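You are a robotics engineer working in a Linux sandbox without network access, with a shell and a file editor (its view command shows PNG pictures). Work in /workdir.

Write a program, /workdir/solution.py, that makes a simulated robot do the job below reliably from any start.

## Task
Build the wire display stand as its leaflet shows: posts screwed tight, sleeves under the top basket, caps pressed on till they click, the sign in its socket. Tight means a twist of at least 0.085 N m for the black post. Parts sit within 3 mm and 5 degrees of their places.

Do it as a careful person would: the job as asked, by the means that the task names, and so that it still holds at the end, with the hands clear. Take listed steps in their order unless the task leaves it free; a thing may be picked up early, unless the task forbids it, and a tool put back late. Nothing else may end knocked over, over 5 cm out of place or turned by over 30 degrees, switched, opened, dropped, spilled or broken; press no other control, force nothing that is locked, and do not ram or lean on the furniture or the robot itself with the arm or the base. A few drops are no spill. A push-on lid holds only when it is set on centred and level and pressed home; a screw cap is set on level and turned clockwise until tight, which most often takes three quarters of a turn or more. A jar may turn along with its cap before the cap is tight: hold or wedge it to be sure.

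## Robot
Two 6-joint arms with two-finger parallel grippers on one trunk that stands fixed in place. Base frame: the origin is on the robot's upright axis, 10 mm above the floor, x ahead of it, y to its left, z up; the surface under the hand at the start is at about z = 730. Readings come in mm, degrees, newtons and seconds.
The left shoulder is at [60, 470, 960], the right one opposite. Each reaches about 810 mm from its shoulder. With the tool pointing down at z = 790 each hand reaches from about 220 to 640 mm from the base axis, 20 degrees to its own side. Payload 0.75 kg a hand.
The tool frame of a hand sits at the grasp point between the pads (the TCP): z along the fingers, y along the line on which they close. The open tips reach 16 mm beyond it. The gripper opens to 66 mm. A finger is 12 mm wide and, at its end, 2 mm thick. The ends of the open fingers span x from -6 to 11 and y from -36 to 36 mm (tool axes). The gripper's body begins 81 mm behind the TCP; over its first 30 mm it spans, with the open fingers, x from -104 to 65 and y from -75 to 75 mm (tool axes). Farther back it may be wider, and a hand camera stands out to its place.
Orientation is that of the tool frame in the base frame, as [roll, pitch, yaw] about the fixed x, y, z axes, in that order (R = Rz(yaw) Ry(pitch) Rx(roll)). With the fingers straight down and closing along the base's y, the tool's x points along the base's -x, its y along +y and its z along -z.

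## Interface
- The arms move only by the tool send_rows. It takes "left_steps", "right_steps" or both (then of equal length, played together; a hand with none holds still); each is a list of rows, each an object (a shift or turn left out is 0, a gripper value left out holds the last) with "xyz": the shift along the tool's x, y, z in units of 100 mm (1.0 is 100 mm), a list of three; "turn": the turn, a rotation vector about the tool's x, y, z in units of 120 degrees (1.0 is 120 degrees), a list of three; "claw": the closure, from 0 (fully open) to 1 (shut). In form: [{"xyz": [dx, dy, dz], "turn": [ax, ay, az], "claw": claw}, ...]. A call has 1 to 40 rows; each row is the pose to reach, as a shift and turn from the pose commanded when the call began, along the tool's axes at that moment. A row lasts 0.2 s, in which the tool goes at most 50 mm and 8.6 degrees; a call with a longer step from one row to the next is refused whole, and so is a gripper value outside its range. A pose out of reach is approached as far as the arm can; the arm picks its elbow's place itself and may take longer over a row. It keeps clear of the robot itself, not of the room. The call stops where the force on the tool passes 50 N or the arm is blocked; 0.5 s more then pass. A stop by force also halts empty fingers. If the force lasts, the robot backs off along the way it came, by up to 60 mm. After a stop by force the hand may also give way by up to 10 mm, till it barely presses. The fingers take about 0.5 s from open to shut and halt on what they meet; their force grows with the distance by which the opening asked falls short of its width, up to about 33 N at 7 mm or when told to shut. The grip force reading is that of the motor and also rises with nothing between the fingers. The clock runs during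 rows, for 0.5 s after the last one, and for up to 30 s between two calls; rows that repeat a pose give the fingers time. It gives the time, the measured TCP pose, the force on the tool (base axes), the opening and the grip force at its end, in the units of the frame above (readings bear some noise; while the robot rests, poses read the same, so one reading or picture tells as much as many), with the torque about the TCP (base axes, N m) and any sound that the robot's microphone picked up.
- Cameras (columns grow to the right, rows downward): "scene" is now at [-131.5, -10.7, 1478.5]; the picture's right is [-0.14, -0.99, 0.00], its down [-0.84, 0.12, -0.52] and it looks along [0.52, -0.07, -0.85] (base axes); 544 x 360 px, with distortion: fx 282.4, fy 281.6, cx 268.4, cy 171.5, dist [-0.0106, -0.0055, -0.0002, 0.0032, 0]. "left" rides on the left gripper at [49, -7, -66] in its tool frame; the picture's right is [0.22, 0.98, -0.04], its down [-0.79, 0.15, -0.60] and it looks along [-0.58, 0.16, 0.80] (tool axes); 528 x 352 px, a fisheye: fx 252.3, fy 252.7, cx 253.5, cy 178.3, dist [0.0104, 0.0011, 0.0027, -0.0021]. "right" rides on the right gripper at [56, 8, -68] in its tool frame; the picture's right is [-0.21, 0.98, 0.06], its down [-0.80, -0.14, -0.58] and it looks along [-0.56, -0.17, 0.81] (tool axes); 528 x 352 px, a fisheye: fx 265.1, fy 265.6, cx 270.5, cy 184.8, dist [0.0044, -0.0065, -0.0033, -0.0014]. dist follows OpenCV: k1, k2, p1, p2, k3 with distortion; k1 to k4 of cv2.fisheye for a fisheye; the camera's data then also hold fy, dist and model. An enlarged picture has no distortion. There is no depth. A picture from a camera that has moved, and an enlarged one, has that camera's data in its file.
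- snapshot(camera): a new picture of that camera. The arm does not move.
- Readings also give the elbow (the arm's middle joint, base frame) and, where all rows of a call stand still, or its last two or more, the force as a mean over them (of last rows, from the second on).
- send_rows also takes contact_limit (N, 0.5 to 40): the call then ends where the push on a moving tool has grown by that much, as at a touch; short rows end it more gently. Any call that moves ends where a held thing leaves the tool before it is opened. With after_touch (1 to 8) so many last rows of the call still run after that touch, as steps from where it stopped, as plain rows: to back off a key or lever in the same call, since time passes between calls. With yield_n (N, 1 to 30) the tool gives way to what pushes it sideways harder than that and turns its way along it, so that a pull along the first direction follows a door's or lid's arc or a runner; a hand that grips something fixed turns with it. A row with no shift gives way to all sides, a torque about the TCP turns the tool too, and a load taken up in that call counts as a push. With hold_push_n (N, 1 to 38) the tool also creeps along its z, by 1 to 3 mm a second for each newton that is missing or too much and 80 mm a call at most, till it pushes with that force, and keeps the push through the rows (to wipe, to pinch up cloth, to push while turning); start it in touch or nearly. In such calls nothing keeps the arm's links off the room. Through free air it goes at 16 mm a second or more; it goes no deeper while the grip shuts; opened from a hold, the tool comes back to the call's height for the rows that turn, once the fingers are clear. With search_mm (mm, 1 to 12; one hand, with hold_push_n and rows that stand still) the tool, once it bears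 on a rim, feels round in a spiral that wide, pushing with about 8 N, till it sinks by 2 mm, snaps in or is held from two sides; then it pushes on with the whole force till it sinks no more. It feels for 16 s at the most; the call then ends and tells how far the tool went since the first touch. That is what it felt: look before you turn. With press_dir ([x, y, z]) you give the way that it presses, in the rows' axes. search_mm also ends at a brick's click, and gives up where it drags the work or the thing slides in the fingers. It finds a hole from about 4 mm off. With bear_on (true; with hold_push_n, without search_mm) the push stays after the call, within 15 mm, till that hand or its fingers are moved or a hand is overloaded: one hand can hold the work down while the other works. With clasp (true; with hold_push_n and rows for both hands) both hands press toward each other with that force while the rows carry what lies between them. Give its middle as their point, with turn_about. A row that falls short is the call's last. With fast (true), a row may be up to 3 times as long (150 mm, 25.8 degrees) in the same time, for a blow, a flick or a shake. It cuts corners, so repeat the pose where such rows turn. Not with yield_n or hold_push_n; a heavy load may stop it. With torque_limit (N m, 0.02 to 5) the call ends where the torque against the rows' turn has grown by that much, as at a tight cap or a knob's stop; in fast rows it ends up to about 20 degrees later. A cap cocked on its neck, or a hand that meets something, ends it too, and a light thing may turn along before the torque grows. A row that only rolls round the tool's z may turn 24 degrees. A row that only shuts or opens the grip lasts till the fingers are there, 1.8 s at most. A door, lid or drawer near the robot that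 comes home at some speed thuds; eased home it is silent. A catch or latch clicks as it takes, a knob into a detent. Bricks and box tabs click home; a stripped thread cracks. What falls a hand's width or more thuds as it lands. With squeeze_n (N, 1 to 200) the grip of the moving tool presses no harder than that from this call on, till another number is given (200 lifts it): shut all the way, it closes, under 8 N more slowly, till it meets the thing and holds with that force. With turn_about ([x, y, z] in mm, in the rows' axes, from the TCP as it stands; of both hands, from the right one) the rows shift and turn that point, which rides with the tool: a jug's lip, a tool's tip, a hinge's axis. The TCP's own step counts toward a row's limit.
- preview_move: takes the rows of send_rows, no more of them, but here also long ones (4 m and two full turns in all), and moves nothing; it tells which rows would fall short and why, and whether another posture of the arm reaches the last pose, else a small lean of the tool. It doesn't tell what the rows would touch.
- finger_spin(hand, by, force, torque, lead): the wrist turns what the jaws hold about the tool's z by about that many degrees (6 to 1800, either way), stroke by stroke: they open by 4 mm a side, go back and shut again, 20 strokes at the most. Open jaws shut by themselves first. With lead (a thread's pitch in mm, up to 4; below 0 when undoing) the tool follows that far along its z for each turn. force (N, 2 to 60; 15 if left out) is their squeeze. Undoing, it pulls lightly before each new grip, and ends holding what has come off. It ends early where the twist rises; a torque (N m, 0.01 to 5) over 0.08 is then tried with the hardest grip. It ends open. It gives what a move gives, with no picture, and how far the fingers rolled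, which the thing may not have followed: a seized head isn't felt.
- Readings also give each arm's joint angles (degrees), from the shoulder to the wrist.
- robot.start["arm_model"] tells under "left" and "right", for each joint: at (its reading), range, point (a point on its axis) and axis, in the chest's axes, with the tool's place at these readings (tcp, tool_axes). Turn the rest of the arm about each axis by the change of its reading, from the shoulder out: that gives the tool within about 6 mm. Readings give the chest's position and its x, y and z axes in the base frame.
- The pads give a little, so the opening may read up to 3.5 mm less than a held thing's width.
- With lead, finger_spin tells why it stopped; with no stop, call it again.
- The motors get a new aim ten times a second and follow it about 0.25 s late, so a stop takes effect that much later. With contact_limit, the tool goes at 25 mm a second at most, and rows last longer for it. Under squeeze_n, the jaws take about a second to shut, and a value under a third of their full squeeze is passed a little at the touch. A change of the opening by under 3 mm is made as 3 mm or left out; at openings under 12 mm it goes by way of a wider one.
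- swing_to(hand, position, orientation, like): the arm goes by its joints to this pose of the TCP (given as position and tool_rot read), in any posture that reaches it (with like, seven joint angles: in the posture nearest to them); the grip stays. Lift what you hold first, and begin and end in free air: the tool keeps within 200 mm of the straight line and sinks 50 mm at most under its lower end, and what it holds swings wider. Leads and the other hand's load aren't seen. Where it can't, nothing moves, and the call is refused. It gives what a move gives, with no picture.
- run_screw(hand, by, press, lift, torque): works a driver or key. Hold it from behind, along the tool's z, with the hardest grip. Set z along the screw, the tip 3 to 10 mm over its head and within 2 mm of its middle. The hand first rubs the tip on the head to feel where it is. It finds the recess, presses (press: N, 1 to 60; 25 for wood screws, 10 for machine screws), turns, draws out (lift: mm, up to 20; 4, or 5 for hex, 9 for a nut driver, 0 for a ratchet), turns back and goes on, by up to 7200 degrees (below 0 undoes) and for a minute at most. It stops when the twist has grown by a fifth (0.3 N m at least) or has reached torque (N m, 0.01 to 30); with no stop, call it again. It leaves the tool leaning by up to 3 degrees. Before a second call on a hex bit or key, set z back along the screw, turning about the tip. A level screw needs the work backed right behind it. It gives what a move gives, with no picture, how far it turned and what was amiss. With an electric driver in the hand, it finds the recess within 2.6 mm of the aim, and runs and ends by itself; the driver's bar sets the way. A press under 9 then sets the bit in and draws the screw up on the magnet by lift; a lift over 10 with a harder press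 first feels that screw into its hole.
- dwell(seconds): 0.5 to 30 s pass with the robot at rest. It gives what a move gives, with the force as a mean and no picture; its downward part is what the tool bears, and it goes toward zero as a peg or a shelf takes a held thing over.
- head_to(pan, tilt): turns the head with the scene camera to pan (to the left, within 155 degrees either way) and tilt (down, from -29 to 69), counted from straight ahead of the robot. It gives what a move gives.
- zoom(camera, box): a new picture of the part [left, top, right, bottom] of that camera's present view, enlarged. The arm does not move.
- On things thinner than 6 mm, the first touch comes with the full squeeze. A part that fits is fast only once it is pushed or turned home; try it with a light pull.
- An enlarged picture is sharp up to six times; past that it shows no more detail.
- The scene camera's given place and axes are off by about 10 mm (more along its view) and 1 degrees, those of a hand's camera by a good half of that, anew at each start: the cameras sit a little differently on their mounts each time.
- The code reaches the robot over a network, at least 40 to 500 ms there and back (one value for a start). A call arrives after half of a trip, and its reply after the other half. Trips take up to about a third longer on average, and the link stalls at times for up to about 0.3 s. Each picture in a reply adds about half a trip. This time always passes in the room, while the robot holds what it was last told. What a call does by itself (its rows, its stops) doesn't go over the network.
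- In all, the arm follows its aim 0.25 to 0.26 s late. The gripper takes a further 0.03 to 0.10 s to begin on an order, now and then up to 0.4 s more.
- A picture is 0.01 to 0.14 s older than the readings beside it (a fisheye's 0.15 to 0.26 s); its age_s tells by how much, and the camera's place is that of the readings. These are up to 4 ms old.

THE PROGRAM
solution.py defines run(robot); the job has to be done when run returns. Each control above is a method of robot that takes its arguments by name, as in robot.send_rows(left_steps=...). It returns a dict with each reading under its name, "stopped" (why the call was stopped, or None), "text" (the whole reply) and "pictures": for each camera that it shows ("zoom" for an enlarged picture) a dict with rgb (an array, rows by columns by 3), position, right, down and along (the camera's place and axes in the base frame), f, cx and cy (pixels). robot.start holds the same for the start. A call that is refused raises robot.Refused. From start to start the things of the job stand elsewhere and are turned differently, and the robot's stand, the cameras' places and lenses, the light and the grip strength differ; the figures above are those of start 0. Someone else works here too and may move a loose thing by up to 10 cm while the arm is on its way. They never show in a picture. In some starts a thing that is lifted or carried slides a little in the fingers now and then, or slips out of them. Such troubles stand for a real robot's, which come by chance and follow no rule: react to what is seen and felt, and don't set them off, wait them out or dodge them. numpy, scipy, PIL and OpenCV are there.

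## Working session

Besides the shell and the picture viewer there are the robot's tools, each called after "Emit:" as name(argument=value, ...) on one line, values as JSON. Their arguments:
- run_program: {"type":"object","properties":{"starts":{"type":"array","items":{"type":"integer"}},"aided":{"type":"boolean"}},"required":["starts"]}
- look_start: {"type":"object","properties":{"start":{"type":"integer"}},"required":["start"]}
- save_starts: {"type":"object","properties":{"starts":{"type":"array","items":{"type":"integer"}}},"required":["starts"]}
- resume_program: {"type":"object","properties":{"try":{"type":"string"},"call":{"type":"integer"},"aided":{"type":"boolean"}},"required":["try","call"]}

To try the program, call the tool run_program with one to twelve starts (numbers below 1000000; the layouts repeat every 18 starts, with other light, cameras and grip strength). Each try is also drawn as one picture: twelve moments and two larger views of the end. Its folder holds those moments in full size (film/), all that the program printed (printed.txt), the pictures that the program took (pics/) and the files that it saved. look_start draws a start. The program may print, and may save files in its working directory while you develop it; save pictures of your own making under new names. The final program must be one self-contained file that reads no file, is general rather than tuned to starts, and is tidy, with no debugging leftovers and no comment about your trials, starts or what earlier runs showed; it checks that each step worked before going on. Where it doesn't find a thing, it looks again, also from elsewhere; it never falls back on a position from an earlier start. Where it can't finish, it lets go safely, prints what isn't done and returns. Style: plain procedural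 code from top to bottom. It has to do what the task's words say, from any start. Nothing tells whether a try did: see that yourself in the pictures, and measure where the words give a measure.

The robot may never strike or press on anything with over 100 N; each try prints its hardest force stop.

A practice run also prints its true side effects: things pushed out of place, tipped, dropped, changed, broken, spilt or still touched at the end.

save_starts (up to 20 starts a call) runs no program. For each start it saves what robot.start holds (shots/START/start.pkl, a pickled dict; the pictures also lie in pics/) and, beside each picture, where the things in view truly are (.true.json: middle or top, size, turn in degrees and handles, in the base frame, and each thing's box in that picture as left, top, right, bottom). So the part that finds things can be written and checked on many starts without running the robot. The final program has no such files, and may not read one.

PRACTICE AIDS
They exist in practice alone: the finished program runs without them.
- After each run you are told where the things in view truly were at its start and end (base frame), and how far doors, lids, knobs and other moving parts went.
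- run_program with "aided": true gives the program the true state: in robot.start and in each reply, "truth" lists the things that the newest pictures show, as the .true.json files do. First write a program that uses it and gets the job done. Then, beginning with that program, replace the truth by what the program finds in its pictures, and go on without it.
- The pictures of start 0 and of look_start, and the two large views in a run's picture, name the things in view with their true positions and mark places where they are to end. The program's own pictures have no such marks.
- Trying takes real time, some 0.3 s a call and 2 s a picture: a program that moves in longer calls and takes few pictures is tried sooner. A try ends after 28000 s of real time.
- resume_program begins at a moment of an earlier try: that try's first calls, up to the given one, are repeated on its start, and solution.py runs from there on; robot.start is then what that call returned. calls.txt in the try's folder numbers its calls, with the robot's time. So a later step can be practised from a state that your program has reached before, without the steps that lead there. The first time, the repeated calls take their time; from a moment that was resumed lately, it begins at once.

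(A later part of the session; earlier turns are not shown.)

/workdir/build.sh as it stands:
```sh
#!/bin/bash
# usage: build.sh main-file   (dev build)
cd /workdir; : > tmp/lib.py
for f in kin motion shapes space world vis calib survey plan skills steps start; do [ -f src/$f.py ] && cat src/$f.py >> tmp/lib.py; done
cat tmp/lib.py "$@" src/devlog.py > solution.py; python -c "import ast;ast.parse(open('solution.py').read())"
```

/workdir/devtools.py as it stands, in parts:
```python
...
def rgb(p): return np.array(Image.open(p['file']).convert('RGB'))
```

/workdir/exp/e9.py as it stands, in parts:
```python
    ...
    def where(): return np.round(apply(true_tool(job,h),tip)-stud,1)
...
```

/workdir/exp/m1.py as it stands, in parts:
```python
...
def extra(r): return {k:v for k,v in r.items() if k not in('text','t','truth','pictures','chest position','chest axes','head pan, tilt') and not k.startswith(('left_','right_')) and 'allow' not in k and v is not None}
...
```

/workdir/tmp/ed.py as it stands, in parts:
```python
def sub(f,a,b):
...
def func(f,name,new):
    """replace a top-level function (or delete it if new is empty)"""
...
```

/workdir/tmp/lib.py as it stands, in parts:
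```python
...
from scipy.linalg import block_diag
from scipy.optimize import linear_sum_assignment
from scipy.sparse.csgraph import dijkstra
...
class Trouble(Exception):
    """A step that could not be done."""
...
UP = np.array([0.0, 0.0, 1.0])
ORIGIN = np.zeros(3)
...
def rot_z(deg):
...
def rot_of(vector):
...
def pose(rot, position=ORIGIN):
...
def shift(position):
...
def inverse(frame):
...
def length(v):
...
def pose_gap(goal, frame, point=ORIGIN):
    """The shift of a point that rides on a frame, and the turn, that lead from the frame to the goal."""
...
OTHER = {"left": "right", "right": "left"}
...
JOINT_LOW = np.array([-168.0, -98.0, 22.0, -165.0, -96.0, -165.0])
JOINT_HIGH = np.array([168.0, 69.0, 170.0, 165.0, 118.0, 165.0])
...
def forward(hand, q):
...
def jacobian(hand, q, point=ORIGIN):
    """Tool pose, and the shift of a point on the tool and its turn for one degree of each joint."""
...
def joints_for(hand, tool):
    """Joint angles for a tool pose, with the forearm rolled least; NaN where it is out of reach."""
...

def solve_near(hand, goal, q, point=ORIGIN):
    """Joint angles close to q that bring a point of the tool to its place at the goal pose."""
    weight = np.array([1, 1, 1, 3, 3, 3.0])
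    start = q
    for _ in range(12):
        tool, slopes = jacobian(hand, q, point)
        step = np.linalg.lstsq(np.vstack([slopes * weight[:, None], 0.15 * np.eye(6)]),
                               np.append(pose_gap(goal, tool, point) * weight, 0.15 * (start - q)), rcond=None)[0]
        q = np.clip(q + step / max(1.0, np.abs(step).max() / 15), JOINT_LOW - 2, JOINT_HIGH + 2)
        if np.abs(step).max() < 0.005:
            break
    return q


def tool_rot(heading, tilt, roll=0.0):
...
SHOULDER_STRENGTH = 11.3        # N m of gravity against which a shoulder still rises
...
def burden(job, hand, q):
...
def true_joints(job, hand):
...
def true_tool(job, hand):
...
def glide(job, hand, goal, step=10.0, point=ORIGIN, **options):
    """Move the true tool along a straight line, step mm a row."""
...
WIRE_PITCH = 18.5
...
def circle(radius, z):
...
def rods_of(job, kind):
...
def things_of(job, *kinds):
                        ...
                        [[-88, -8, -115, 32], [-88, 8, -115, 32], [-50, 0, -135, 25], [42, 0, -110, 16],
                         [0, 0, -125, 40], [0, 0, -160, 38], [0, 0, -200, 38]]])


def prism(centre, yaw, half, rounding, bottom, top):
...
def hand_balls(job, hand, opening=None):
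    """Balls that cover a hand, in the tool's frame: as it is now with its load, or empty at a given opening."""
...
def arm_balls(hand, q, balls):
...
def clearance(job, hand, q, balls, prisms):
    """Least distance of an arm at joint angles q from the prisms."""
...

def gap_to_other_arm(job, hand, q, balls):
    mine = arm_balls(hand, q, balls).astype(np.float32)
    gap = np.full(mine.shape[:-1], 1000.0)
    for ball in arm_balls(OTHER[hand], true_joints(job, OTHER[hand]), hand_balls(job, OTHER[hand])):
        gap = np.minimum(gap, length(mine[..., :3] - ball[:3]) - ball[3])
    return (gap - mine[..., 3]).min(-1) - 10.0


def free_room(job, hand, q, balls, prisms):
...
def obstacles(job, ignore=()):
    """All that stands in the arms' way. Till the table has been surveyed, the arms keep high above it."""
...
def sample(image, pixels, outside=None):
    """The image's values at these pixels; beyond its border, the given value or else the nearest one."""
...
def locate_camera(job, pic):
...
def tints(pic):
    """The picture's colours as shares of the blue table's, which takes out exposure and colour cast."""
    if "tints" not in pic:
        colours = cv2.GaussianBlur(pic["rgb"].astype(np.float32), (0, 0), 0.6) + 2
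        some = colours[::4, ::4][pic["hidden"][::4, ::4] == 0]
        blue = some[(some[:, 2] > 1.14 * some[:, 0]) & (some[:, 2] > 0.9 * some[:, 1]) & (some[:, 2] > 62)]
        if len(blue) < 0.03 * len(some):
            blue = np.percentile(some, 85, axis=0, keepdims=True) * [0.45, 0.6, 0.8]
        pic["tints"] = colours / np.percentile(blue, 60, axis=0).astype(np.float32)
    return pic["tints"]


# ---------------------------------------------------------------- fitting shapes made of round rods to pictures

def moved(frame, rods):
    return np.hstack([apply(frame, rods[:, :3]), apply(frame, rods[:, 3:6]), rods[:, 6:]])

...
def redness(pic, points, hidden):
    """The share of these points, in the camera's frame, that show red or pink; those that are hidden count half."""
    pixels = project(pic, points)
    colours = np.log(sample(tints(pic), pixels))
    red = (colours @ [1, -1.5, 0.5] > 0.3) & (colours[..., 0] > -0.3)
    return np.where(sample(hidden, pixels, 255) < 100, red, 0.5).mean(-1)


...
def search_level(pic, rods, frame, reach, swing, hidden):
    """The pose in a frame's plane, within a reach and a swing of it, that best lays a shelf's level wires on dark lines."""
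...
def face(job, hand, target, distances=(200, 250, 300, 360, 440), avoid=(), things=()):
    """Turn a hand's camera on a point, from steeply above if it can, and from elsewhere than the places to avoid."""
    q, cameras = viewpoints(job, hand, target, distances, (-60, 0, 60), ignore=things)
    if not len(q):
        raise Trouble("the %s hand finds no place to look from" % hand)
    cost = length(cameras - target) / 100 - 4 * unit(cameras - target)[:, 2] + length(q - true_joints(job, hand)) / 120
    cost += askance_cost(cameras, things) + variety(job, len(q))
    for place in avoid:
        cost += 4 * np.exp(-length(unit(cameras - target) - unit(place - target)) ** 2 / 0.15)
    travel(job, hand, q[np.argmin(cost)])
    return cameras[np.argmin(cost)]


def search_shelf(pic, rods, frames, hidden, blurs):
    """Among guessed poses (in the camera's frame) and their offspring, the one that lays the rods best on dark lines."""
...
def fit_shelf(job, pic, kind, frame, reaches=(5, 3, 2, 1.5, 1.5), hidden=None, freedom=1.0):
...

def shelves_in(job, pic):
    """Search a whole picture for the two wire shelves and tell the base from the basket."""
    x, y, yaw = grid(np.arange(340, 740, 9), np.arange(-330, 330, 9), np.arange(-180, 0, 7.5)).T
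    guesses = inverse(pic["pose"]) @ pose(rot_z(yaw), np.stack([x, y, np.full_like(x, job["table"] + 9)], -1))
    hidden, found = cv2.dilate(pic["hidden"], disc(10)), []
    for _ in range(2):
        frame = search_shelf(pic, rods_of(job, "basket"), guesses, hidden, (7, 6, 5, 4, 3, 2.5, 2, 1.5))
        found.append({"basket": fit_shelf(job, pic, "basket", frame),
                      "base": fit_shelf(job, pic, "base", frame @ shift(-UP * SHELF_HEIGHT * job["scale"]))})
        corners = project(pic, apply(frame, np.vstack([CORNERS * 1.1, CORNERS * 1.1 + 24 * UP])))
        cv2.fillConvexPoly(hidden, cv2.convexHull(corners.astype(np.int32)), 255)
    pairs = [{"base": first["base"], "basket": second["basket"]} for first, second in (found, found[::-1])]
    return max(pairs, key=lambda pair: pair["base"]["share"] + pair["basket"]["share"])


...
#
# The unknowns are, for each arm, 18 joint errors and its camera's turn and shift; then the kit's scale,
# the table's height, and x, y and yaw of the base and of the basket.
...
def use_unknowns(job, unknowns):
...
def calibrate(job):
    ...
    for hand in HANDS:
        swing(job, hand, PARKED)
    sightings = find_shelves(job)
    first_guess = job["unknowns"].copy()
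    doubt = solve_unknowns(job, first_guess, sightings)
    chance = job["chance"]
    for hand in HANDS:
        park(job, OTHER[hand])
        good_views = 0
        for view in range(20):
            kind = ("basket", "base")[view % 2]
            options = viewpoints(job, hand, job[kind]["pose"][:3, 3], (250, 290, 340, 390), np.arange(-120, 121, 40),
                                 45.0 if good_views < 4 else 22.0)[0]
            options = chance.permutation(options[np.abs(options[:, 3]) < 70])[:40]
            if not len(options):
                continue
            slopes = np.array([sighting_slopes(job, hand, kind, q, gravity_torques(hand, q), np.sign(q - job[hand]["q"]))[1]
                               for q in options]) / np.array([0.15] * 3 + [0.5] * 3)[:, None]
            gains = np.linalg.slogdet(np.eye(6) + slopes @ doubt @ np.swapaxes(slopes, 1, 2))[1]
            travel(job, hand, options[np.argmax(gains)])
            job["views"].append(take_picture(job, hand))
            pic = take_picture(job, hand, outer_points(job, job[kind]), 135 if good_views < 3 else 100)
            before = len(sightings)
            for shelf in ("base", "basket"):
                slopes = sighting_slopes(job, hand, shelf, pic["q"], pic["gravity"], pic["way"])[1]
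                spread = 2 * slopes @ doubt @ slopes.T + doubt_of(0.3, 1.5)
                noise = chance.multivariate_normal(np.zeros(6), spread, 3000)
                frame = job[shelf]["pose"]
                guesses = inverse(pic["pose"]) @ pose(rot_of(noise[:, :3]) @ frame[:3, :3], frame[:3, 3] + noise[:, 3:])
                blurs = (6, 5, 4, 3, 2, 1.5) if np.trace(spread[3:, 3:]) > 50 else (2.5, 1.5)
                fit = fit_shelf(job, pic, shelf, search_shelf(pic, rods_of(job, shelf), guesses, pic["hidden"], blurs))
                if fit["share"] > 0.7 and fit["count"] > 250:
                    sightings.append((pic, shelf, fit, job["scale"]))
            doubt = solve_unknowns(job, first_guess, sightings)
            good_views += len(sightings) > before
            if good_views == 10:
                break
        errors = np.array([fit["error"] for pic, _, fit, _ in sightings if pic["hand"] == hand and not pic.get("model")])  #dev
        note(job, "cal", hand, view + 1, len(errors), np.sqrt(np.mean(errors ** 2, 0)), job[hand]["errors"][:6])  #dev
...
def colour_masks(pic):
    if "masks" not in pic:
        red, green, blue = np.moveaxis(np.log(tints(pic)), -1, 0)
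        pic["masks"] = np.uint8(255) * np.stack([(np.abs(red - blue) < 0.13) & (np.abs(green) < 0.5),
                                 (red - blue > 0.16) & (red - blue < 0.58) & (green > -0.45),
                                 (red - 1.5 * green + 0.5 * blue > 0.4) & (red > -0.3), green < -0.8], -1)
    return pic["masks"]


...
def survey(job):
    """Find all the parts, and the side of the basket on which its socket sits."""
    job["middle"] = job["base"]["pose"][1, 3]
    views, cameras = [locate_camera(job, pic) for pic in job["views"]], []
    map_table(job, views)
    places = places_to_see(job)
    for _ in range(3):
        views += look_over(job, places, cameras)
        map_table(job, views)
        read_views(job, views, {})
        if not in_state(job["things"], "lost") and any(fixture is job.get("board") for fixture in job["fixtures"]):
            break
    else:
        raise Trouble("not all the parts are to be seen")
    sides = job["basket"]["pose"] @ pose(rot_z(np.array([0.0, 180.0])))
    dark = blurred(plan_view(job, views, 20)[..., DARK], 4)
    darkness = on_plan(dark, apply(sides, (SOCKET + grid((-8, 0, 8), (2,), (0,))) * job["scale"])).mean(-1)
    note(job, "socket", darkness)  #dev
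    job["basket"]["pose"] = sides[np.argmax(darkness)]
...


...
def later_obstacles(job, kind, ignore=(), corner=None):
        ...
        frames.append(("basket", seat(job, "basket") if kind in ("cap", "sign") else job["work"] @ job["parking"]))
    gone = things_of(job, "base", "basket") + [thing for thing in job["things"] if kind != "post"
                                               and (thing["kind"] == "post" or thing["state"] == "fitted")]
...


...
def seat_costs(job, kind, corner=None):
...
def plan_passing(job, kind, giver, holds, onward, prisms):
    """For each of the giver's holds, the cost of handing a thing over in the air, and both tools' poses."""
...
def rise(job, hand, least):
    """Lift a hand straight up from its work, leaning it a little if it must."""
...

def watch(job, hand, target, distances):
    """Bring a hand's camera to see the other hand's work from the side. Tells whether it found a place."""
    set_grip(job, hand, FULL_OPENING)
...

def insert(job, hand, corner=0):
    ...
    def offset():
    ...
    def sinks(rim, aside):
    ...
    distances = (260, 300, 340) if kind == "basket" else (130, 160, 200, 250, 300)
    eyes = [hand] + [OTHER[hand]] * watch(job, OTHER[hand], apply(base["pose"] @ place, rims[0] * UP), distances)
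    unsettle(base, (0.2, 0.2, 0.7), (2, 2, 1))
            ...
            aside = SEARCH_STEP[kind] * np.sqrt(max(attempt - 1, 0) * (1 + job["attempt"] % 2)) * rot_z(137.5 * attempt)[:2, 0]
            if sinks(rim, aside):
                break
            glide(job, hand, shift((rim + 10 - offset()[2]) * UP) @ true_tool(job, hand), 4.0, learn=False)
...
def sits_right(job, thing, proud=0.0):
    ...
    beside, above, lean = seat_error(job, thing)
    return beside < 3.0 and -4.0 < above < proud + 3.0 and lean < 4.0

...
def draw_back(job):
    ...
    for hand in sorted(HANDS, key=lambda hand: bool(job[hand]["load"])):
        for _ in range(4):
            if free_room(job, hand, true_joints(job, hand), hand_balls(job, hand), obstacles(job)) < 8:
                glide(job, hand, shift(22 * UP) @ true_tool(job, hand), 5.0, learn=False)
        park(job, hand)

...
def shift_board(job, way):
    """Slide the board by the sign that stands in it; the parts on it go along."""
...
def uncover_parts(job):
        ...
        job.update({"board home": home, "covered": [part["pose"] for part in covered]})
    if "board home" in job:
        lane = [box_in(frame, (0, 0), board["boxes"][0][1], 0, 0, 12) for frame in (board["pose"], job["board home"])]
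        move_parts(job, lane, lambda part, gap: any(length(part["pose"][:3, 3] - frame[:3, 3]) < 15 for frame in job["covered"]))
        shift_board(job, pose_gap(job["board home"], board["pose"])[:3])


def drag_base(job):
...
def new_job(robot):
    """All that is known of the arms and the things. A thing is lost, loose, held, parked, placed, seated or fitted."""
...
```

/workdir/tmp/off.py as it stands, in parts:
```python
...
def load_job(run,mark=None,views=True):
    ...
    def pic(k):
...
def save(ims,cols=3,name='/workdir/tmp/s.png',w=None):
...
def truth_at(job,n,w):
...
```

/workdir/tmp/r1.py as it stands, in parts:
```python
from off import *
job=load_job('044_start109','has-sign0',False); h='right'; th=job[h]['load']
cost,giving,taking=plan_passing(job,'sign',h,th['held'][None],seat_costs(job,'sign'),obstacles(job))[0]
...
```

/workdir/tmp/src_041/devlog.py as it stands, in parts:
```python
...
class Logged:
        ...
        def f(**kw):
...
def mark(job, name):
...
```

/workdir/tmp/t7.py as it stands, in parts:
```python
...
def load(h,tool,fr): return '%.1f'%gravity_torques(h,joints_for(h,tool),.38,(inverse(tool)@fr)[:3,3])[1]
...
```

```bash
cd /workdir/tmp; cat > e3.py <<'E'
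from ed import *
sub('kin','from scipy.optimize import linear_sum_assignment','from scipy.optimize import linear_sum_assignment, lsq_linear')
func('kin','solve_near','''
def solve_near(hand, goal, q, point=ORIGIN):
    """Joint angles close to q that bring a point of the tool to its place at the goal pose, or as near as their ranges allow."""
    weight = np.array([1, 1, 1, 3, 3, 3.0])
    start, low, high = q, np.minimum(JOINT_LOW - 2, q), np.maximum(JOINT_HIGH + 2, q)
    for _ in range(12):
        tool, slopes = jacobian(hand, q, point)
        step = lsq_linear(np.vstack([slopes * weight[:, None], 0.15 * np.eye(6)]),
                          np.append(pose_gap(goal, tool, point) * weight, 0.15 * (start - q)), (low - q, high - q), "bvls").x
        q = q + step / max(1.0, np.abs(step).max() / 15)
        if np.abs(step).max() < 0.005:
            break
    return q
''')
func('space','gap_to_other_arm','''
def gap_to_other_arm(job, hand, q, balls, drop=0.0):
    """Least distance of an arm at joint angles q from the other one, which may yet come down by the given drop."""
    mine = arm_balls(hand, q, balls).astype(np.float32)
    gap = np.full(mine.shape[:-1], 1000.0)
    for ball in arm_balls(OTHER[hand], true_joints(job, OTHER[hand]), hand_balls(job, OTHER[hand])).astype(np.float32):
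        x, y, z = np.moveaxis(mine[..., :3] - ball[:3], -1, 0)
        gap = np.minimum(gap, np.sqrt(x ** 2 + y ** 2 + (z - np.clip(z, -drop, 0)) ** 2) - ball[3])
    return (gap - mine[..., 3]).min(-1) - 10.0
''')
func('space','route','''
def waypoints(hand, ends, count, chance):
    """Postures by chance round the way between two, and right above both, in the order of the detour that they make."""
    spread = np.array([12, 12, 15, 25, 25, 30]) * chance.uniform(0.2, 2.0, (count, 1))
    between = ends[0] + (ends[1] - ends[0]) * np.clip(chance.uniform(-0.3, 1.3, (count, 1)), 0, 1)
    between += spread * (chance.normal(size=(count, 6)) - [0, 1, 0.3, 0, 0, 0])
    tools, rises = forward(hand, ends)[np.arange(count) % 2], chance.uniform(0.15, 1, (count, 1)) ** 2
    above = pose(rot_of(15 * rises * chance.normal(size=(count, 3))) @ tools[:, :3, :3],
                 tools[:, :3, 3] + 250 * rises * chance.normal(UP, 0.25, (count, 3)))
    q = np.vstack([np.clip(between, JOINT_LOW, JOINT_HIGH), joints_for(hand, above[:count // 3])])
    q = q[np.abs(q[:, 4]) > 10]
    return q[np.argsort(length((q[:, None] - ends) * JOINT_TRAVEL).sum(1))]


def route(job, hand, goal):
    """Joint angles to pass, one after the other, on a clear way to the goal."""
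    ends, balls, prisms = np.array([true_joints(job, hand), goal]), hand_balls(job, hand), obstacles(job)

    def gaps(q):
        return np.stack([clearance(job, hand, q, balls, prisms), gap_to_other_arm(job, hand, q, balls)], -1)

    def is_clear(first, last):
        qs = np.linspace(first, last, 3 + int(length((last - first) * JOINT_TRAVEL) / 12))
        heights = forward(hand, qs)[:, 2, 3]
        needed = np.min(at_ends - 1.0 + length((qs[:, None] - ends) * JOINT_TRAVEL)[..., None] * margin / 240, axis=1)
        too_heavy = last[1] < first[1] - 1 and burden(job, hand, qs[-len(qs) // 2:])[:, 1].max() > SHOULDER_STRENGTH
        return heights.min() > min(heights[0], heights[-1]) - 30 and not too_heavy and np.all(gaps(qs) >= np.minimum(needed, margin))

    at_ends = gaps(ends)
    for count, margin in ((150, 20.0), (400, 12.0), (900, 6.0)):
        if is_clear(*ends):
            return [goal]
        nodes = waypoints(hand, ends, count, job["chance"])
        nodes = np.vstack([ends, nodes[(gaps(nodes).min(-1) > margin + 6) & (burden(job, hand, nodes)[:, 1] < SHOULDER_STRENGTH)]])
        links, groups = np.zeros((len(nodes),) * 2), np.arange(len(nodes))
        for new in range(2, len(nodes)):
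            spans = length((nodes[:new] - nodes[new]) * JOINT_TRAVEL)
            for old in {0, 1, *np.argsort(spans)[:4]}:
                pair = [new, old] if groups[old] == groups[1] else [old, new]
                if groups[0] != groups[1] and groups[old] != groups[new] and is_clear(*nodes[pair]):
                    links[old, new], groups[groups == groups[new]] = spans[old], groups[old]
        if groups[0] == groups[1]:
            onward, path = dijkstra(links, directed=False, indices=1, return_predecessors=True)[1], [0]
            while path[-1] != 1:
                path.append(onward[path[-1]])
                if len(path) > 2 and is_clear(nodes[path[-3]], nodes[path[-1]]):
                    del path[-2]
            return nodes[path[1:]]
    job["goal"] = hand, goal  #dev
    mark(job, "route-%d" % job["robot"].n)  #dev
    raise Trouble("the %s arm finds no clear way" % hand)
''')
sub('space','''                         [0, 0, -125, 40], [0, 0, -160, 38], [0, 0, -200, 38]]])
''','''                         [0, 0, -125, 40], [0, 0, -160, 38], [0, 0, -200, 38]]])
JOINT_TRAVEL = np.array([9.0, 9.0, 7.0, 3.0, 4.5, 2.5])     # mm that the hand goes for a degree of each joint
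''')
sub('skills','''def watch(job, hand, target, distances):
    """Bring a hand's camera to see the other hand's work from the side. Tells whether it found a place."""''',
'''def watch(job, hand, target, distances, drop):
    """Bring a hand's camera to see the other hand's work from the side, clear of its way down. Tells whether it found a place."""''')
sub('skills','''    if not len(q):
        return False
    worker = OTHER[hand]
''','''    clear = gap_to_other_arm(job, hand, q, hand_balls(job, hand), drop) > 15
    if not clear.any():
        return False
    q, cameras, worker = q[clear], cameras[clear], OTHER[hand]
''')
sub('skills','''rims[0] * UP), distances)''','''rims[0] * UP), distances, offset()[2])''')
sub('skills','''            if sinks(rim, aside):
''','''            aside[1] *= 1 + attempt / 6 * (kind == "sign")
            if sinks(rim, aside):
''')
sub('skills','''and lean < 4.0''','''and lean < 4.0 + 2.0 * (thing["kind"] == "sign")''')
sub('steps','''        for _ in range(4):
            if free_room(job, hand, true_joints(job, hand), hand_balls(job, hand), obstacles(job)) < 8:
                glide(job, hand, shift(22 * UP) @ true_tool(job, hand), 5.0, learn=False)
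''','''        for _ in range(3):
            if clearance(job, hand, true_joints(job, hand), hand_balls(job, hand), obstacles(job)) < 7:
                rise(job, hand, 22.0)
''')
sub('vis','''    colours = np.log(sample(tints(pic), pixels))
    red = (colours @ [1, -1.5, 0.5] > 0.3) & (colours[..., 0] > -0.3)
    return np.where(sample(hidden, pixels, 255) < 100, red, 0.5).mean(-1)
''','''    return np.where(sample(hidden, pixels, 255) < 100, is_red(sample(tints(pic), pixels), 0.3), 0.5).mean(-1)
''')
sub('vis','''    return pic["tints"]
''','''    return pic["tints"]


def is_red(colours, least):
    red, green, blue = np.moveaxis(np.log(colours), -1, 0)
    return (red - green + 0.5 * np.maximum(blue - green, -0.9) > least) & (red > -0.3)
''')
sub('survey','''(red - 1.5 * green + 0.5 * blue > 0.4) & (red > -0.3)''','''is_red(tints(pic), 0.4)''')
sub('calib','''def shelves_in(job, pic):''','''def firm_fit(job, pic, kind, frame):
    """Fit a shelf, and see that it does not lie a wire off."""
    first = fit_shelf(job, pic, kind, frame)
    others = [fit_shelf(job, pic, kind, start @ shift([wires * WIRE_PITCH * job["scale"], 0, 0]))
              for start in (frame, first["pose"]) for wires in (-1, -0.5, 0.5, 1) if 0.4 < first["share"] < 0.8]
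    return max([first] + others, key=lambda fit: fit["share"])


def shelves_in(job, pic):''')
sub('calib','''{"basket": fit_shelf(job, pic, "basket", frame),
                      "base": fit_shelf(job''','''{"basket": firm_fit(job, pic, "basket", frame),
                      "base": firm_fit(job''')
sub('calib','fit = fit_shelf(job, pic, shelf, search_shelf(','fit = firm_fit(job, pic, shelf, search_shelf(')
sub('calib','''        good_views = 0
''','''        good_views, before = 0, len(sightings)
''')
sub('calib','''< 70])[:40]''','''< 70])[:40 if len(sightings) > before else 2]''')
sub('calib','''45.0 if good_views < 4 else 22.0)''','''max(45.0 - view, 33.0) if good_views < 4 else 22.0)''')
sub('plan','''    gone = things_of(job, "base", "basket") + [thing''','''    if "board home" in job:
        frames.append(("sign", job["board home"] @ inverse(job["board"]["pose"]) @ things_of(job, "sign")[0]["pose"]))
    gone = things_of(job, "base", "basket") + [thing''')
sub('steps','''        shift_board(job, pose_gap(job["board home"], board["pose"])[:3])
''','''        shift_board(job, pose_gap(job["board home"], board["pose"])[:3])
        del job["board home"]
''')
E
python e3.py; cd ..; ./build.sh; cd tmp; echo "lib.mark=lambda *a:None" >> off.py; cat > r2.py <<'E'
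from off import *
job=load_job('044_start109','has-sign0',False); h='right'; th=job[h]['load']
cost,giving,taking=plan_passing(job,'sign',h,th['held'][None],seat_costs(job,'sign'),obstacles(job))[0]
g=joints_for(h,giving)
for k in range(4):
    t=time.time()
    try: print(forward(h,np.array(route(job,h,g)))[:,:3,3].round().tolist(),time.time()-t)
    except Exception as e: print(repr(e))
j=load_job('044_start114',None,False); print(truth_at(j,1298,'sign'),truth_at(j,1298,'basket'))
ex=pickle.load(open('../runs/044_start106/extra.pkl','rb')); log,files=devtools.load('044_start106')
class R: start=dict(log[0][3])
job=new_job(R); job['unknowns'][48:]=0.975,742,618,-111,-110,450,-95,-103; use_unknowns(job,job['unknowns'])
for n in (66,70,74):
    p=dict(ex['pics'][n]); p['rgb']=devtools.rgb(files[n]); p=locate_camera(job,p); p['dbg']=[]; f=inverse(p['pose'])@job['basket']['pose']
    nz=np.random.default_rng(n).normal(size=(3000,6))*[4,4,4,20,20,20]
    s=search_shelf(p,rods_of(job,'basket'),f@pose(rot_of(nz[:,:3]),nz[:,3:]),p['hidden'],(6,5,4,3,2,1.5))
    a=firm_fit(job,p,'basket',s); print([round(g.mean(),2) for _,g,_ in p['dbg']],pose_gap(p['pose']@a['pose'],job['basket']['pose']))
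    b=fit_shelf(job,p,'basket',search_level(p,rods_of(job,'basket'),a['pose'],30,6,p['hidden'])); print(b['share'])
    b=fit_shelf(job,p,'basket',search_level(p,rods_of(job,'basket'),f,60,12,p['hidden'])); print(b['share'],pose_gap(p['pose']@b['pose'],job['basket']['pose']))
E
python r2.py
```

```text
[[330.0, -100.0, 1190.0], [278.0, 27.0, 1003.0], [303.0, 19.0, 931.0]] 0.7136144638061523
[[492.0, -51.0, 1123.0], [439.0, 69.0, 1112.0], [317.0, 30.0, 983.0], [303.0, 19.0, 931.0]] 0.58154296875
[[616.0, -40.0, 1052.0], [442.0, 159.0, 1134.0], [303.0, 19.0, 931.0]] 0.7125253677368164
[[522.0, -107.0, 1084.0], [313.0, -21.0, 1012.0], [308.0, 27.0, 952.0], [303.0, 19.0, 931.0]] 0.4532182216644287
[{'name': 'price sign', 'centre': [483.0, 53.0, 923.0], 'size': [95.0, 4.0, 72.0], 'yaw': -110.0, 'tilt': 5, 'foot_top_z': [887.0, 959.0]}] [{'name': 'top basket', 'centre': [421.0, 75.0, 892.0], 'size': [236.0, 140.0, 23.0], 'yaw': -110.0, 'tilt': 0, 'foot_top_z': [881.0, 904.0]}]
[0.63, 0.52, 0.49, 0.28, 0.48, 0.52, 0.46, 0.26, 0.47] [28.17 -1.36  5.87 -0.83 -4.29 -1.81]
0.56558573
0.43778825 [30.77 -2.69  3.6  -1.27 -2.85 -2.31]
[0.66, 0.53, 0.48, 0.28, 0.47, 0.53, 0.47, 0.25, 0.47] [27.82 -1.59  4.93 -1.39 -4.56 -1.77]
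0.56616336
0.4503783 [30.22 -2.57  3.37 -1.39 -3.13 -2.38]
[0.67, 0.53, 0.48, 0.28, 0.49, 0.52, 0.48, 0.25, 0.48] [27.82 -1.58  4.96 -1.39 -4.59 -1.77]
0.5646687
0.47710043 [30.12 -2.49  3.51 -1.33 -3.56 -2.27]
```

```bash
cd /workdir/tmp; cat > r1.py <<'E'
from off import *
import re
for d in sorted(glob.glob('../runs/04[34]_start*')):
    ns=[int(l.split()[0]) for l in open(d+'/notes.txt') if ' witness ' in l]
    if not ns: continue
    log=pickle.load(open(d+'/log.pkl','rb'))
    for n in ns:
        o=[]
        for k,name,kw,r in log:
            if k in (n-3,n-2,n+1,n+2,n+5):
                T={t['name']:t for t in r.get('truth') or []}
                if 'price sign' in T and 'top basket' in T:
                    b=T['top basket']; o.append('%d/%.0f'%(T['price sign']['tilt'],(rot_z(-b['yaw'])@(np.array(T['price sign']['centre'])-b['centre']))[1]-67.6*b['size'][0]/248))
        print(d[-9:],n,*o)
E
python r1.py; cat > r2.py <<'E'
from off import *
ex=pickle.load(open('../runs/044_start106/extra.pkl','rb')); log,files=devtools.load('044_start106')
class R: start=dict(log[0][3])
job=new_job(R); job['unknowns'][48:]=0.975,742,618,-111,-110,450,-95,-103; use_unknowns(job,job['unknowns'])
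p=dict(ex['pics'][70]); p['rgb']=devtools.rgb(files[70]); im=cv2.resize(p['rgb'][20:360,160:400],None,fx=2.4,fy=2.4,interpolation=cv2.INTER_CUBIC); raw=im.copy()
px,good,sw=p['dbg'][-1]
for q,g in zip((px-[160,20]+.5)*2.4-.5,good): cv2.circle(im,(int(q[0]*8),int(q[1]*8)),9,(0,255,0) if g else (255,0,255),-1,shift=3)
save([raw,im],2); print(sw)
E
python r2.py
```

```text
_start100 1291 1/0 0/-1 0/-1 0/-1 0/-1
_start101 1259 1/-0 0/-0 0/-0 0/-0 0/-0
3_start92 1410 1/0 1/0 0/1 0/1 0/1
3_start93 1462 0/-1 0/-1 0/-1 0/-1 0/-1
3_start94 1303 1/-1 0/0 0/0 0/0 0/0
3_start95 1313 1/-1 0/-0 0/-0 0/-0 0/-0
_start102 1381 1/-1 0/0 0/0 0/0 0/0
_start103 1246 0/-0 0/-1 0/-1 0/-1 0/-1
_start104 1313 1/0 0/-1 0/-1 0/-1 0/-1
_start107 1245 1/-1 0/-1 0/-1 0/-1 0/-1
_start109 1395 1/-0 1/-1 0/-1 0/-1 0/-1
_start114 1285 1/0 0/-0 5/1 5/1 5/1
_start114 1460 2/-1 2/-2 3/-2 3/-2 3/-2
_start114 1530 1/-0 0/-0 0/-0 0/-0 0/-0
_start115 1435 1/0 0/-0 0/-0 0/-0 0/-0
_start116 1714 3/5 3/6 2/5 2/6 9/-27
_start116 1773 2/-2 3/-2 5/-3 5/-3 5/-3
_start117 1257 1/1 0/-0 0/-1 0/-1 0/-1
-0.4710593534715779
```

View /workdir/tmp/s.png

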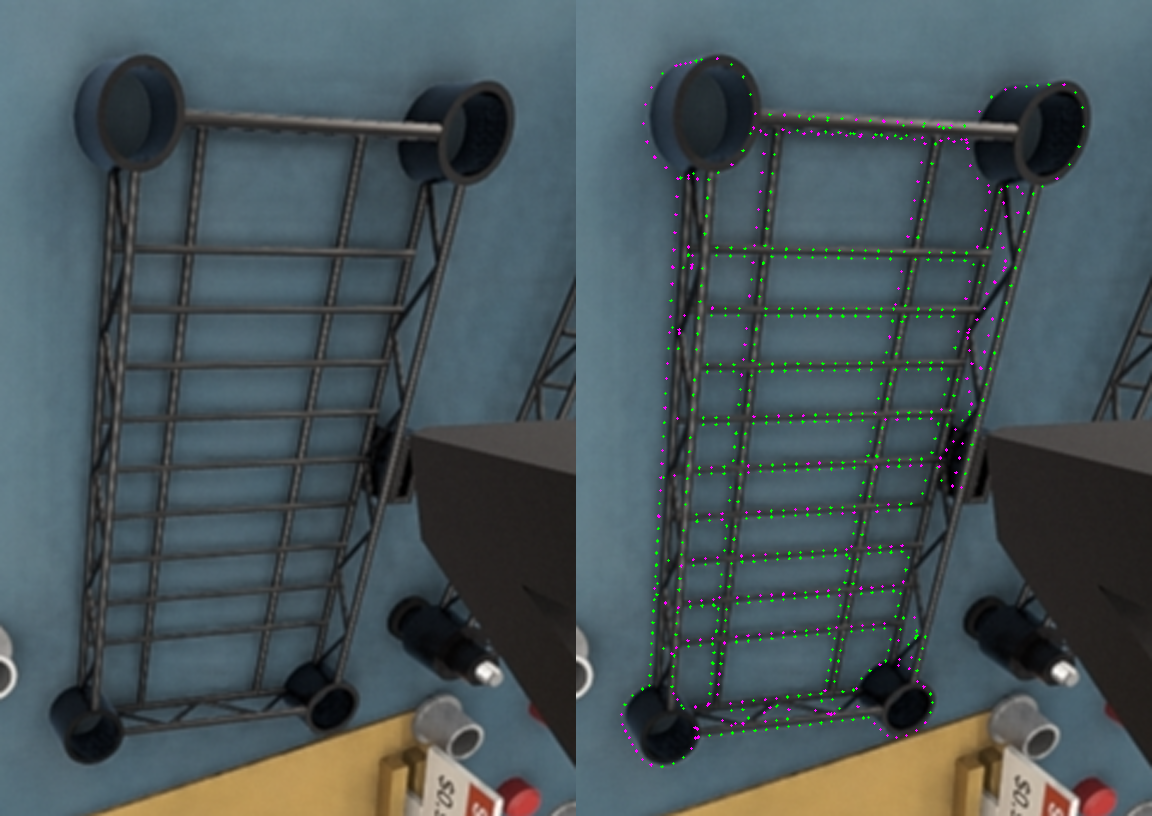

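```bash
cd /workdir && wc -l src/*.py && cat src/calib.py
```

```text
   229 src/calib.py
    55 src/devlog.py
   190 src/kin.py
   204 src/motion.py
   318 src/plan.py
   111 src/shapes.py
   549 src/skills.py
   124 src/space.py
    69 src/start.py
   346 src/steps.py
   226 src/survey.py
   371 src/vis.py
    58 src/world.py
  2850 total


# ---------------------------------------------------------------- looking

CLEAR_SIGHT = unit([-0.37, 0.0, 0.93])      # from the camera, in the tool's axes: past the fingertips
PARKED = np.array([30.0, -30.0, 130.0, 0.0, 55.0, 0.0])


def park(job, hand):
    """Draw an arm back from the table, rolling the hand if its load needs the room."""
    now = true_joints(job, hand)
    if np.abs(now - PARKED)[:5].max() > 8:
        q = PARKED + np.outer(np.arange(-120, 121, 30), np.eye(6)[5])
        room = np.minimum(free_room(job, hand, q, hand_balls(job, hand), obstacles(job)), 60)
        ahead = arm_balls(hand, q, hand_balls(job, hand))[..., 0].max(-1) * bool(job[hand]["load"])
        travel(job, hand, q[np.argmax(room - np.abs(q[:, 5]) / 10 - ahead / 10)])


def viewpoints(job, hand, target, distances, rolls=(0,), margin=22.0, ignore=()):
    """Joint angles from which a hand's camera has the target in clear sight, and the camera's places there."""
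    heading, tilt, roll, distance = grid(np.arange(-60, 61, 15), np.arange(-20, 61, 10), rolls, distances).T
    rots = tool_rot(bearing(hand, target) + heading, tilt, roll)
    cameras = target - distance[:, None] * (rots @ CLEAR_SIGHT)
    q = joints_for(hand, pose(rots, cameras - rots @ job[hand]["mount"][:3, 3]))
    good = np.abs(q[:, 4]) > 12
    q, cameras = q[good], cameras[good]
    good = free_room(job, hand, q, hand_balls(job, hand), obstacles(job)) > margin
    if job["surveyed"]:
        sight = target + unit(cameras - target)[:, None] * np.arange(30.0, min(distances), 8.0)[:, None]
        seen = good & (ball_gaps(np.insert(sight, 3, 0.0, axis=-1), obstacles(job, ignore)).min(-1) > 8)
        good = seen if seen.any() else good
    return q[good], cameras[good]


def variety(job, shape):
    """Extra costs by chance, so that a step that is tried again goes another way."""
    return min(job["attempt"], 2) * job["chance"].uniform(size=shape)


def askance_cost(cameras, things):
    """How much a sign among these things shows only its edge to cameras at these places."""
    return sum(10 * np.maximum(0.6 - np.abs(unit(apply(inverse(thing["pose"]), cameras) - 50 * UP)[:, 1]), 0)
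               for thing in things if thing["kind"] == "sign")


def face(job, hand, target, distances=(200, 250, 300, 360, 440), avoid=(), things=()):
    """Turn a hand's camera on a point, from steeply above if it can, and from elsewhere than the places to avoid."""
    q, cameras = viewpoints(job, hand, target, distances, (-60, 0, 60), ignore=things)
    if not len(q):
        raise Trouble("the %s hand finds no place to look from" % hand)
    cost = length(cameras - target) / 100 - 4 * unit(cameras - target)[:, 2] + length(q - true_joints(job, hand)) / 120
    cost += askance_cost(cameras, things) + variety(job, len(q))
    for place in avoid:
        cost += 4 * np.exp(-length(unit(cameras - target) - unit(place - target)) ** 2 / 0.15)
    travel(job, hand, q[np.argmin(cost)])
    return cameras[np.argmin(cost)]


def search_shelf(pic, rods, frames, hidden, blurs):
    """Among guessed poses (in the camera's frame) and their offspring, the one that lays the rods best on dark lines."""
    chance = np.random.default_rng(1)
    seen = (hidden == 0).astype(np.float32)
    dark = np.clip(0.9 - tints(pic).max(-1), 0, 1) * seen
    for blur in blurs:
        points = points_along(rods[(rods[:, 6] > 1.5) | (blur < 4)], max(12.0, 2.2 * blur))
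        sigma = blur * pic["f"] / np.median(length(frames[:, :3, 3]))
        fine, wide = (cv2.GaussianBlur(dark, (0, 0), s) / (cv2.GaussianBlur(seen, (0, 0), s) + 1e-3) for s in (sigma, 3 * sigma))
        lines = (fine - wide) * seen
        scores = np.concatenate([sample(lines, project(pic, apply(some, points[:, :3])), 0) @ (points[:, 3] * points[:, 4])
                                 for some in np.array_split(frames, 1 + len(frames) // 2000)])
        best = frames[np.argsort(-scores)[:40]]
        parents = np.repeat(best, 30, axis=0)
        noise = chance.normal(size=(len(parents), 7)) * blur
        frames = np.vstack([best, shift(0.5 * noise[:, :3] + 1.5 * noise[:, 3:4] * unit(parents[:, :3, 3]))
                            @ parents @ pose(rot_of(noise[:, 4:] * [0.3, 0.3, 0.35]))])
    return best[0]


def fit_shelf(job, pic, kind, frame, reaches=(5, 3, 2, 1.5, 1.5), hidden=None, freedom=1.0):
    doubt = doubt_of((5 * freedom, 5 * freedom, 5), (20, 20, 20 * freedom))
    return fit_shape(pic, tints(pic).max(-1), shape_of(job, kind), frame, doubt, reaches, hidden)


def firm_fit(job, pic, kind, frame):
    """Fit a shelf, and see that it does not lie a wire off."""
    first = fit_shelf(job, pic, kind, frame)
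    others = [fit_shelf(job, pic, kind, start @ shift([wires * WIRE_PITCH * job["scale"], 0, 0]))
              for start in (frame, first["pose"]) for wires in (-1, -0.5, 0.5, 1) if 0.4 < first["share"] < 0.8]
    return max([first] + others, key=lambda fit: fit["share"])


def shelves_in(job, pic):
    """Search a whole picture for the two wire shelves and tell the base from the basket."""
    x, y, yaw = grid(np.arange(340, 740, 9), np.arange(-330, 330, 9), np.arange(-180, 0, 7.5)).T
    guesses = inverse(pic["pose"]) @ pose(rot_z(yaw), np.stack([x, y, np.full_like(x, job["table"] + 9)], -1))
    hidden, found = cv2.dilate(pic["hidden"], disc(10)), []
    for _ in range(2):
        frame = search_shelf(pic, rods_of(job, "basket"), guesses, hidden, (7, 6, 5, 4, 3, 2.5, 2, 1.5))
        found.append({"basket": firm_fit(job, pic, "basket", frame),
                      "base": firm_fit(job, pic, "base", frame @ shift(-UP * SHELF_HEIGHT * job["scale"]))})
        corners = project(pic, apply(frame, np.vstack([CORNERS * 1.1, CORNERS * 1.1 + 24 * UP])))
        cv2.fillConvexPoly(hidden, cv2.convexHull(corners.astype(np.int32)), 255)
    pairs = [{"base": first["base"], "basket": second["basket"]} for first, second in (found, found[::-1])]
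    return max(pairs, key=lambda pair: pair["base"]["share"] + pair["basket"]["share"])


# ---------------------------------------------------------------- finding out how arms and cameras truly stand
#
# The unknowns are, for each arm, 18 joint errors and its camera's turn and shift; then the kit's scale,
# the table's height, and x, y and yaw of the base and of the basket.

ARM_DOUBT = np.array([1.5, 1.5, 1.5, 3, 3, 3, 0.001, 0.1, 0.1, 0.3, 0.3, 0.3] + [0.08] * 6 + [0.6] * 3 + [5.0] * 3)
FIRST_DOUBT = np.concatenate([ARM_DOUBT, ARM_DOUBT, [0.03, 12.0], np.full(6, 200.0)])
FIRST_UNKNOWN = {"left": 0, "right": 24, "scale": 48, "table": 49, "base": 50, "basket": 53}


def use_unknowns(job, unknowns):
    job.update(unknowns=unknowns, scale=unknowns[FIRST_UNKNOWN["scale"]], table=unknowns[FIRST_UNKNOWN["table"]])
    for hand in HANDS:
        own = unknowns[FIRST_UNKNOWN[hand]:][:24]
        job[hand].update(errors=own[:18], mount=job[hand]["told_mount"] @ pose(rot_of(own[18:21]), own[21:]))
    for kind in ("base", "basket"):
        x, y, yaw = unknowns[FIRST_UNKNOWN[kind]:][:3]
        job[kind]["pose"] = pose(rot_z(yaw), [x, y, job["table"]])


def sighting_slopes(job, hand, kind, q, gravity, way):
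    """The camera's pose, and how each unknown turns and shifts a shelf's seen pose against its supposed one."""
    tool, points, axes = chain(hand, q + joint_errors(job[hand]["errors"], gravity, way))
    camera, place = tool @ job[hand]["mount"], job[kind]["pose"][:3, 3]
    by_joint = np.hstack([axes, np.radians(np.cross(axes, place - points))]).T
    own_axes = camera[:3, :3]
    slopes = np.zeros((6, len(FIRST_DOUBT)))
    slopes[:, FIRST_UNKNOWN[hand]:][:, :24] = np.hstack([
        by_joint, by_joint * gravity, by_joint * way,
        np.vstack([own_axes, np.radians(np.cross(own_axes.T, place - camera[:3, 3])).T]),
        np.vstack([np.zeros((3, 3)), own_axes])])
    slopes[3:, FIRST_UNKNOWN["scale"]] = (place - camera[:3, 3]) / job["scale"]
    slopes[5, FIRST_UNKNOWN["table"]] = -1.0
    slopes[[3, 4, 2], FIRST_UNKNOWN[kind] + np.arange(3)] = -1.0
    return camera, slopes


def solve_unknowns(job, first_guess, sightings):
    """Fit the unknowns to all sightings of the shelves. Returns their covariance."""
    for loose in (100.0, 30.0, 10.0, 5.0, 4.0, 4.0):
        normal = np.diag(FIRST_DOUBT ** -2.0)
        pull = normal @ (job["unknowns"] - first_guess)
        for pic, kind, fit, scale in sightings:
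            camera, slopes = sighting_slopes(job, pic["hand"], kind, pic["q"], pic["gravity"], pic["way"])
            seen = camera @ pose(fit["pose"][:3, :3], fit["pose"][:3, 3] * job["scale"] / scale)
            error = np.roll(pose_gap(seen, job[kind]["pose"]), 3)
            to_world = np.kron(np.eye(2), seen[:3, :3])
            doubt = 4 * np.linalg.inv(fit["told"] + 1e-4 * np.eye(6)) + doubt_of(0.08, 0.35)
            weight = to_world @ np.linalg.inv(doubt * (9 if pic.get("model") == "fisheye" else 1)) @ to_world.T
            fit["error"] = error  #dev
            weight /= 1 + error @ weight @ error / loose ** 2
            normal += slopes.T @ weight @ slopes
            pull += slopes.T @ weight @ error
        use_unknowns(job, job["unknowns"] - np.linalg.solve(normal, pull))
    return np.linalg.inv(normal)


def find_shelves(job):
    """Look over the table till base and basket are both found. Returns those first sightings."""
    places, lead = [], None
    for hand, y in (("left", 40), ("left", -90), ("left", 160), ("right", 0), ("right", 120), ("right", -140)):
        park(job, OTHER[hand])
        places.append(face(job, hand, np.array([520.0, lead or y, job["table"]]), (380, 430, 480), places))
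        pic = take_picture(job, hand)
        job["views"].append(pic)
        fits = shelves_in(job, pic)
        note(job, "shelves", [(round(fit["share"], 2), int(fit["count"])) for fit in fits.values()])  #dev
        good = [fit for fit in fits.values() if fit["share"] > 0.62 and fit["count"] > 120]
        lead = (pic["pose"] @ good[0]["pose"])[1, 3] if good else None
        if len(good) == 2:
            for kind, fit in fits.items():
                if yaw_of(pic["pose"] @ fit["pose"]) > 0:
                    fit.update(fit_shelf(job, pic, kind, fit["pose"] @ pose(rot_z(180.0))))
                seen = pic["pose"] @ fit["pose"]
                job["unknowns"][FIRST_UNKNOWN[kind]:][:3] = seen[0, 3], seen[1, 3], yaw_of(seen)
            use_unknowns(job, job["unknowns"])
            return [(pic, kind, fit, job["scale"]) for kind, fit in fits.items()]
    raise Trouble("the base and the basket are not to be seen")


def calibrate(job):
    """Look at the shelves from the poses that are least well known, till both arms' errors are found."""
    for hand in HANDS:
        swing(job, hand, PARKED)
    sightings = find_shelves(job)
    first_guess = job["unknowns"].copy()
    doubt = solve_unknowns(job, first_guess, sightings)
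    chance = job["chance"]
    for hand in HANDS:
        park(job, OTHER[hand])
        good_views, before = 0, len(sightings)
        for view in range(20):
            kind = ("basket", "base")[view % 2]
            options = viewpoints(job, hand, job[kind]["pose"][:3, 3], (250, 290, 340, 390), np.arange(-120, 121, 40),
                                 max(45.0 - view, 33.0) if good_views < 4 else 22.0)[0]
            options = chance.permutation(options[np.abs(options[:, 3]) < 70])[:40 if len(sightings) > before else 2]
            if not len(options):
                continue
            slopes = np.array([sighting_slopes(job, hand, kind, q, gravity_torques(hand, q), np.sign(q - job[hand]["q"]))[1]
                               for q in options]) / np.array([0.15] * 3 + [0.5] * 3)[:, None]
            gains = np.linalg.slogdet(np.eye(6) + slopes @ doubt @ np.swapaxes(slopes, 1, 2))[1]
            travel(job, hand, options[np.argmax(gains)])
            job["views"].append(take_picture(job, hand))
            pic = take_picture(job, hand, outer_points(job, job[kind]), 135 if good_views < 3 else 100)
            before = len(sightings)
            for shelf in ("base", "basket"):
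                slopes = sighting_slopes(job, hand, shelf, pic["q"], pic["gravity"], pic["way"])[1]
                spread = 2 * slopes @ doubt @ slopes.T + doubt_of(0.3, 1.5)
                noise = chance.multivariate_normal(np.zeros(6), spread, 3000)
                frame = job[shelf]["pose"]
                guesses = inverse(pic["pose"]) @ pose(rot_of(noise[:, :3]) @ frame[:3, :3], frame[:3, 3] + noise[:, 3:])
                blurs = (6, 5, 4, 3, 2, 1.5) if np.trace(spread[3:, 3:]) > 50 else (2.5, 1.5)
                fit = firm_fit(job, pic, shelf, search_shelf(pic, rods_of(job, shelf), guesses, pic["hidden"], blurs))
                if fit["share"] > 0.7 and fit["count"] > 250:
                    sightings.append((pic, shelf, fit, job["scale"]))
            doubt = solve_unknowns(job, first_guess, sightings)
            good_views += len(sightings) > before
            if good_views == 10:
                break
        errors = np.array([fit["error"] for pic, _, fit, _ in sightings if pic["hand"] == hand and not pic.get("model")])  #dev
        note(job, "cal", hand, view + 1, len(errors), np.sqrt(np.mean(errors ** 2, 0)), job[hand]["errors"][:6])  #dev
        if good_views < 6:
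            raise Trouble("the %s camera does not see the shelves well enough" % hand)
```

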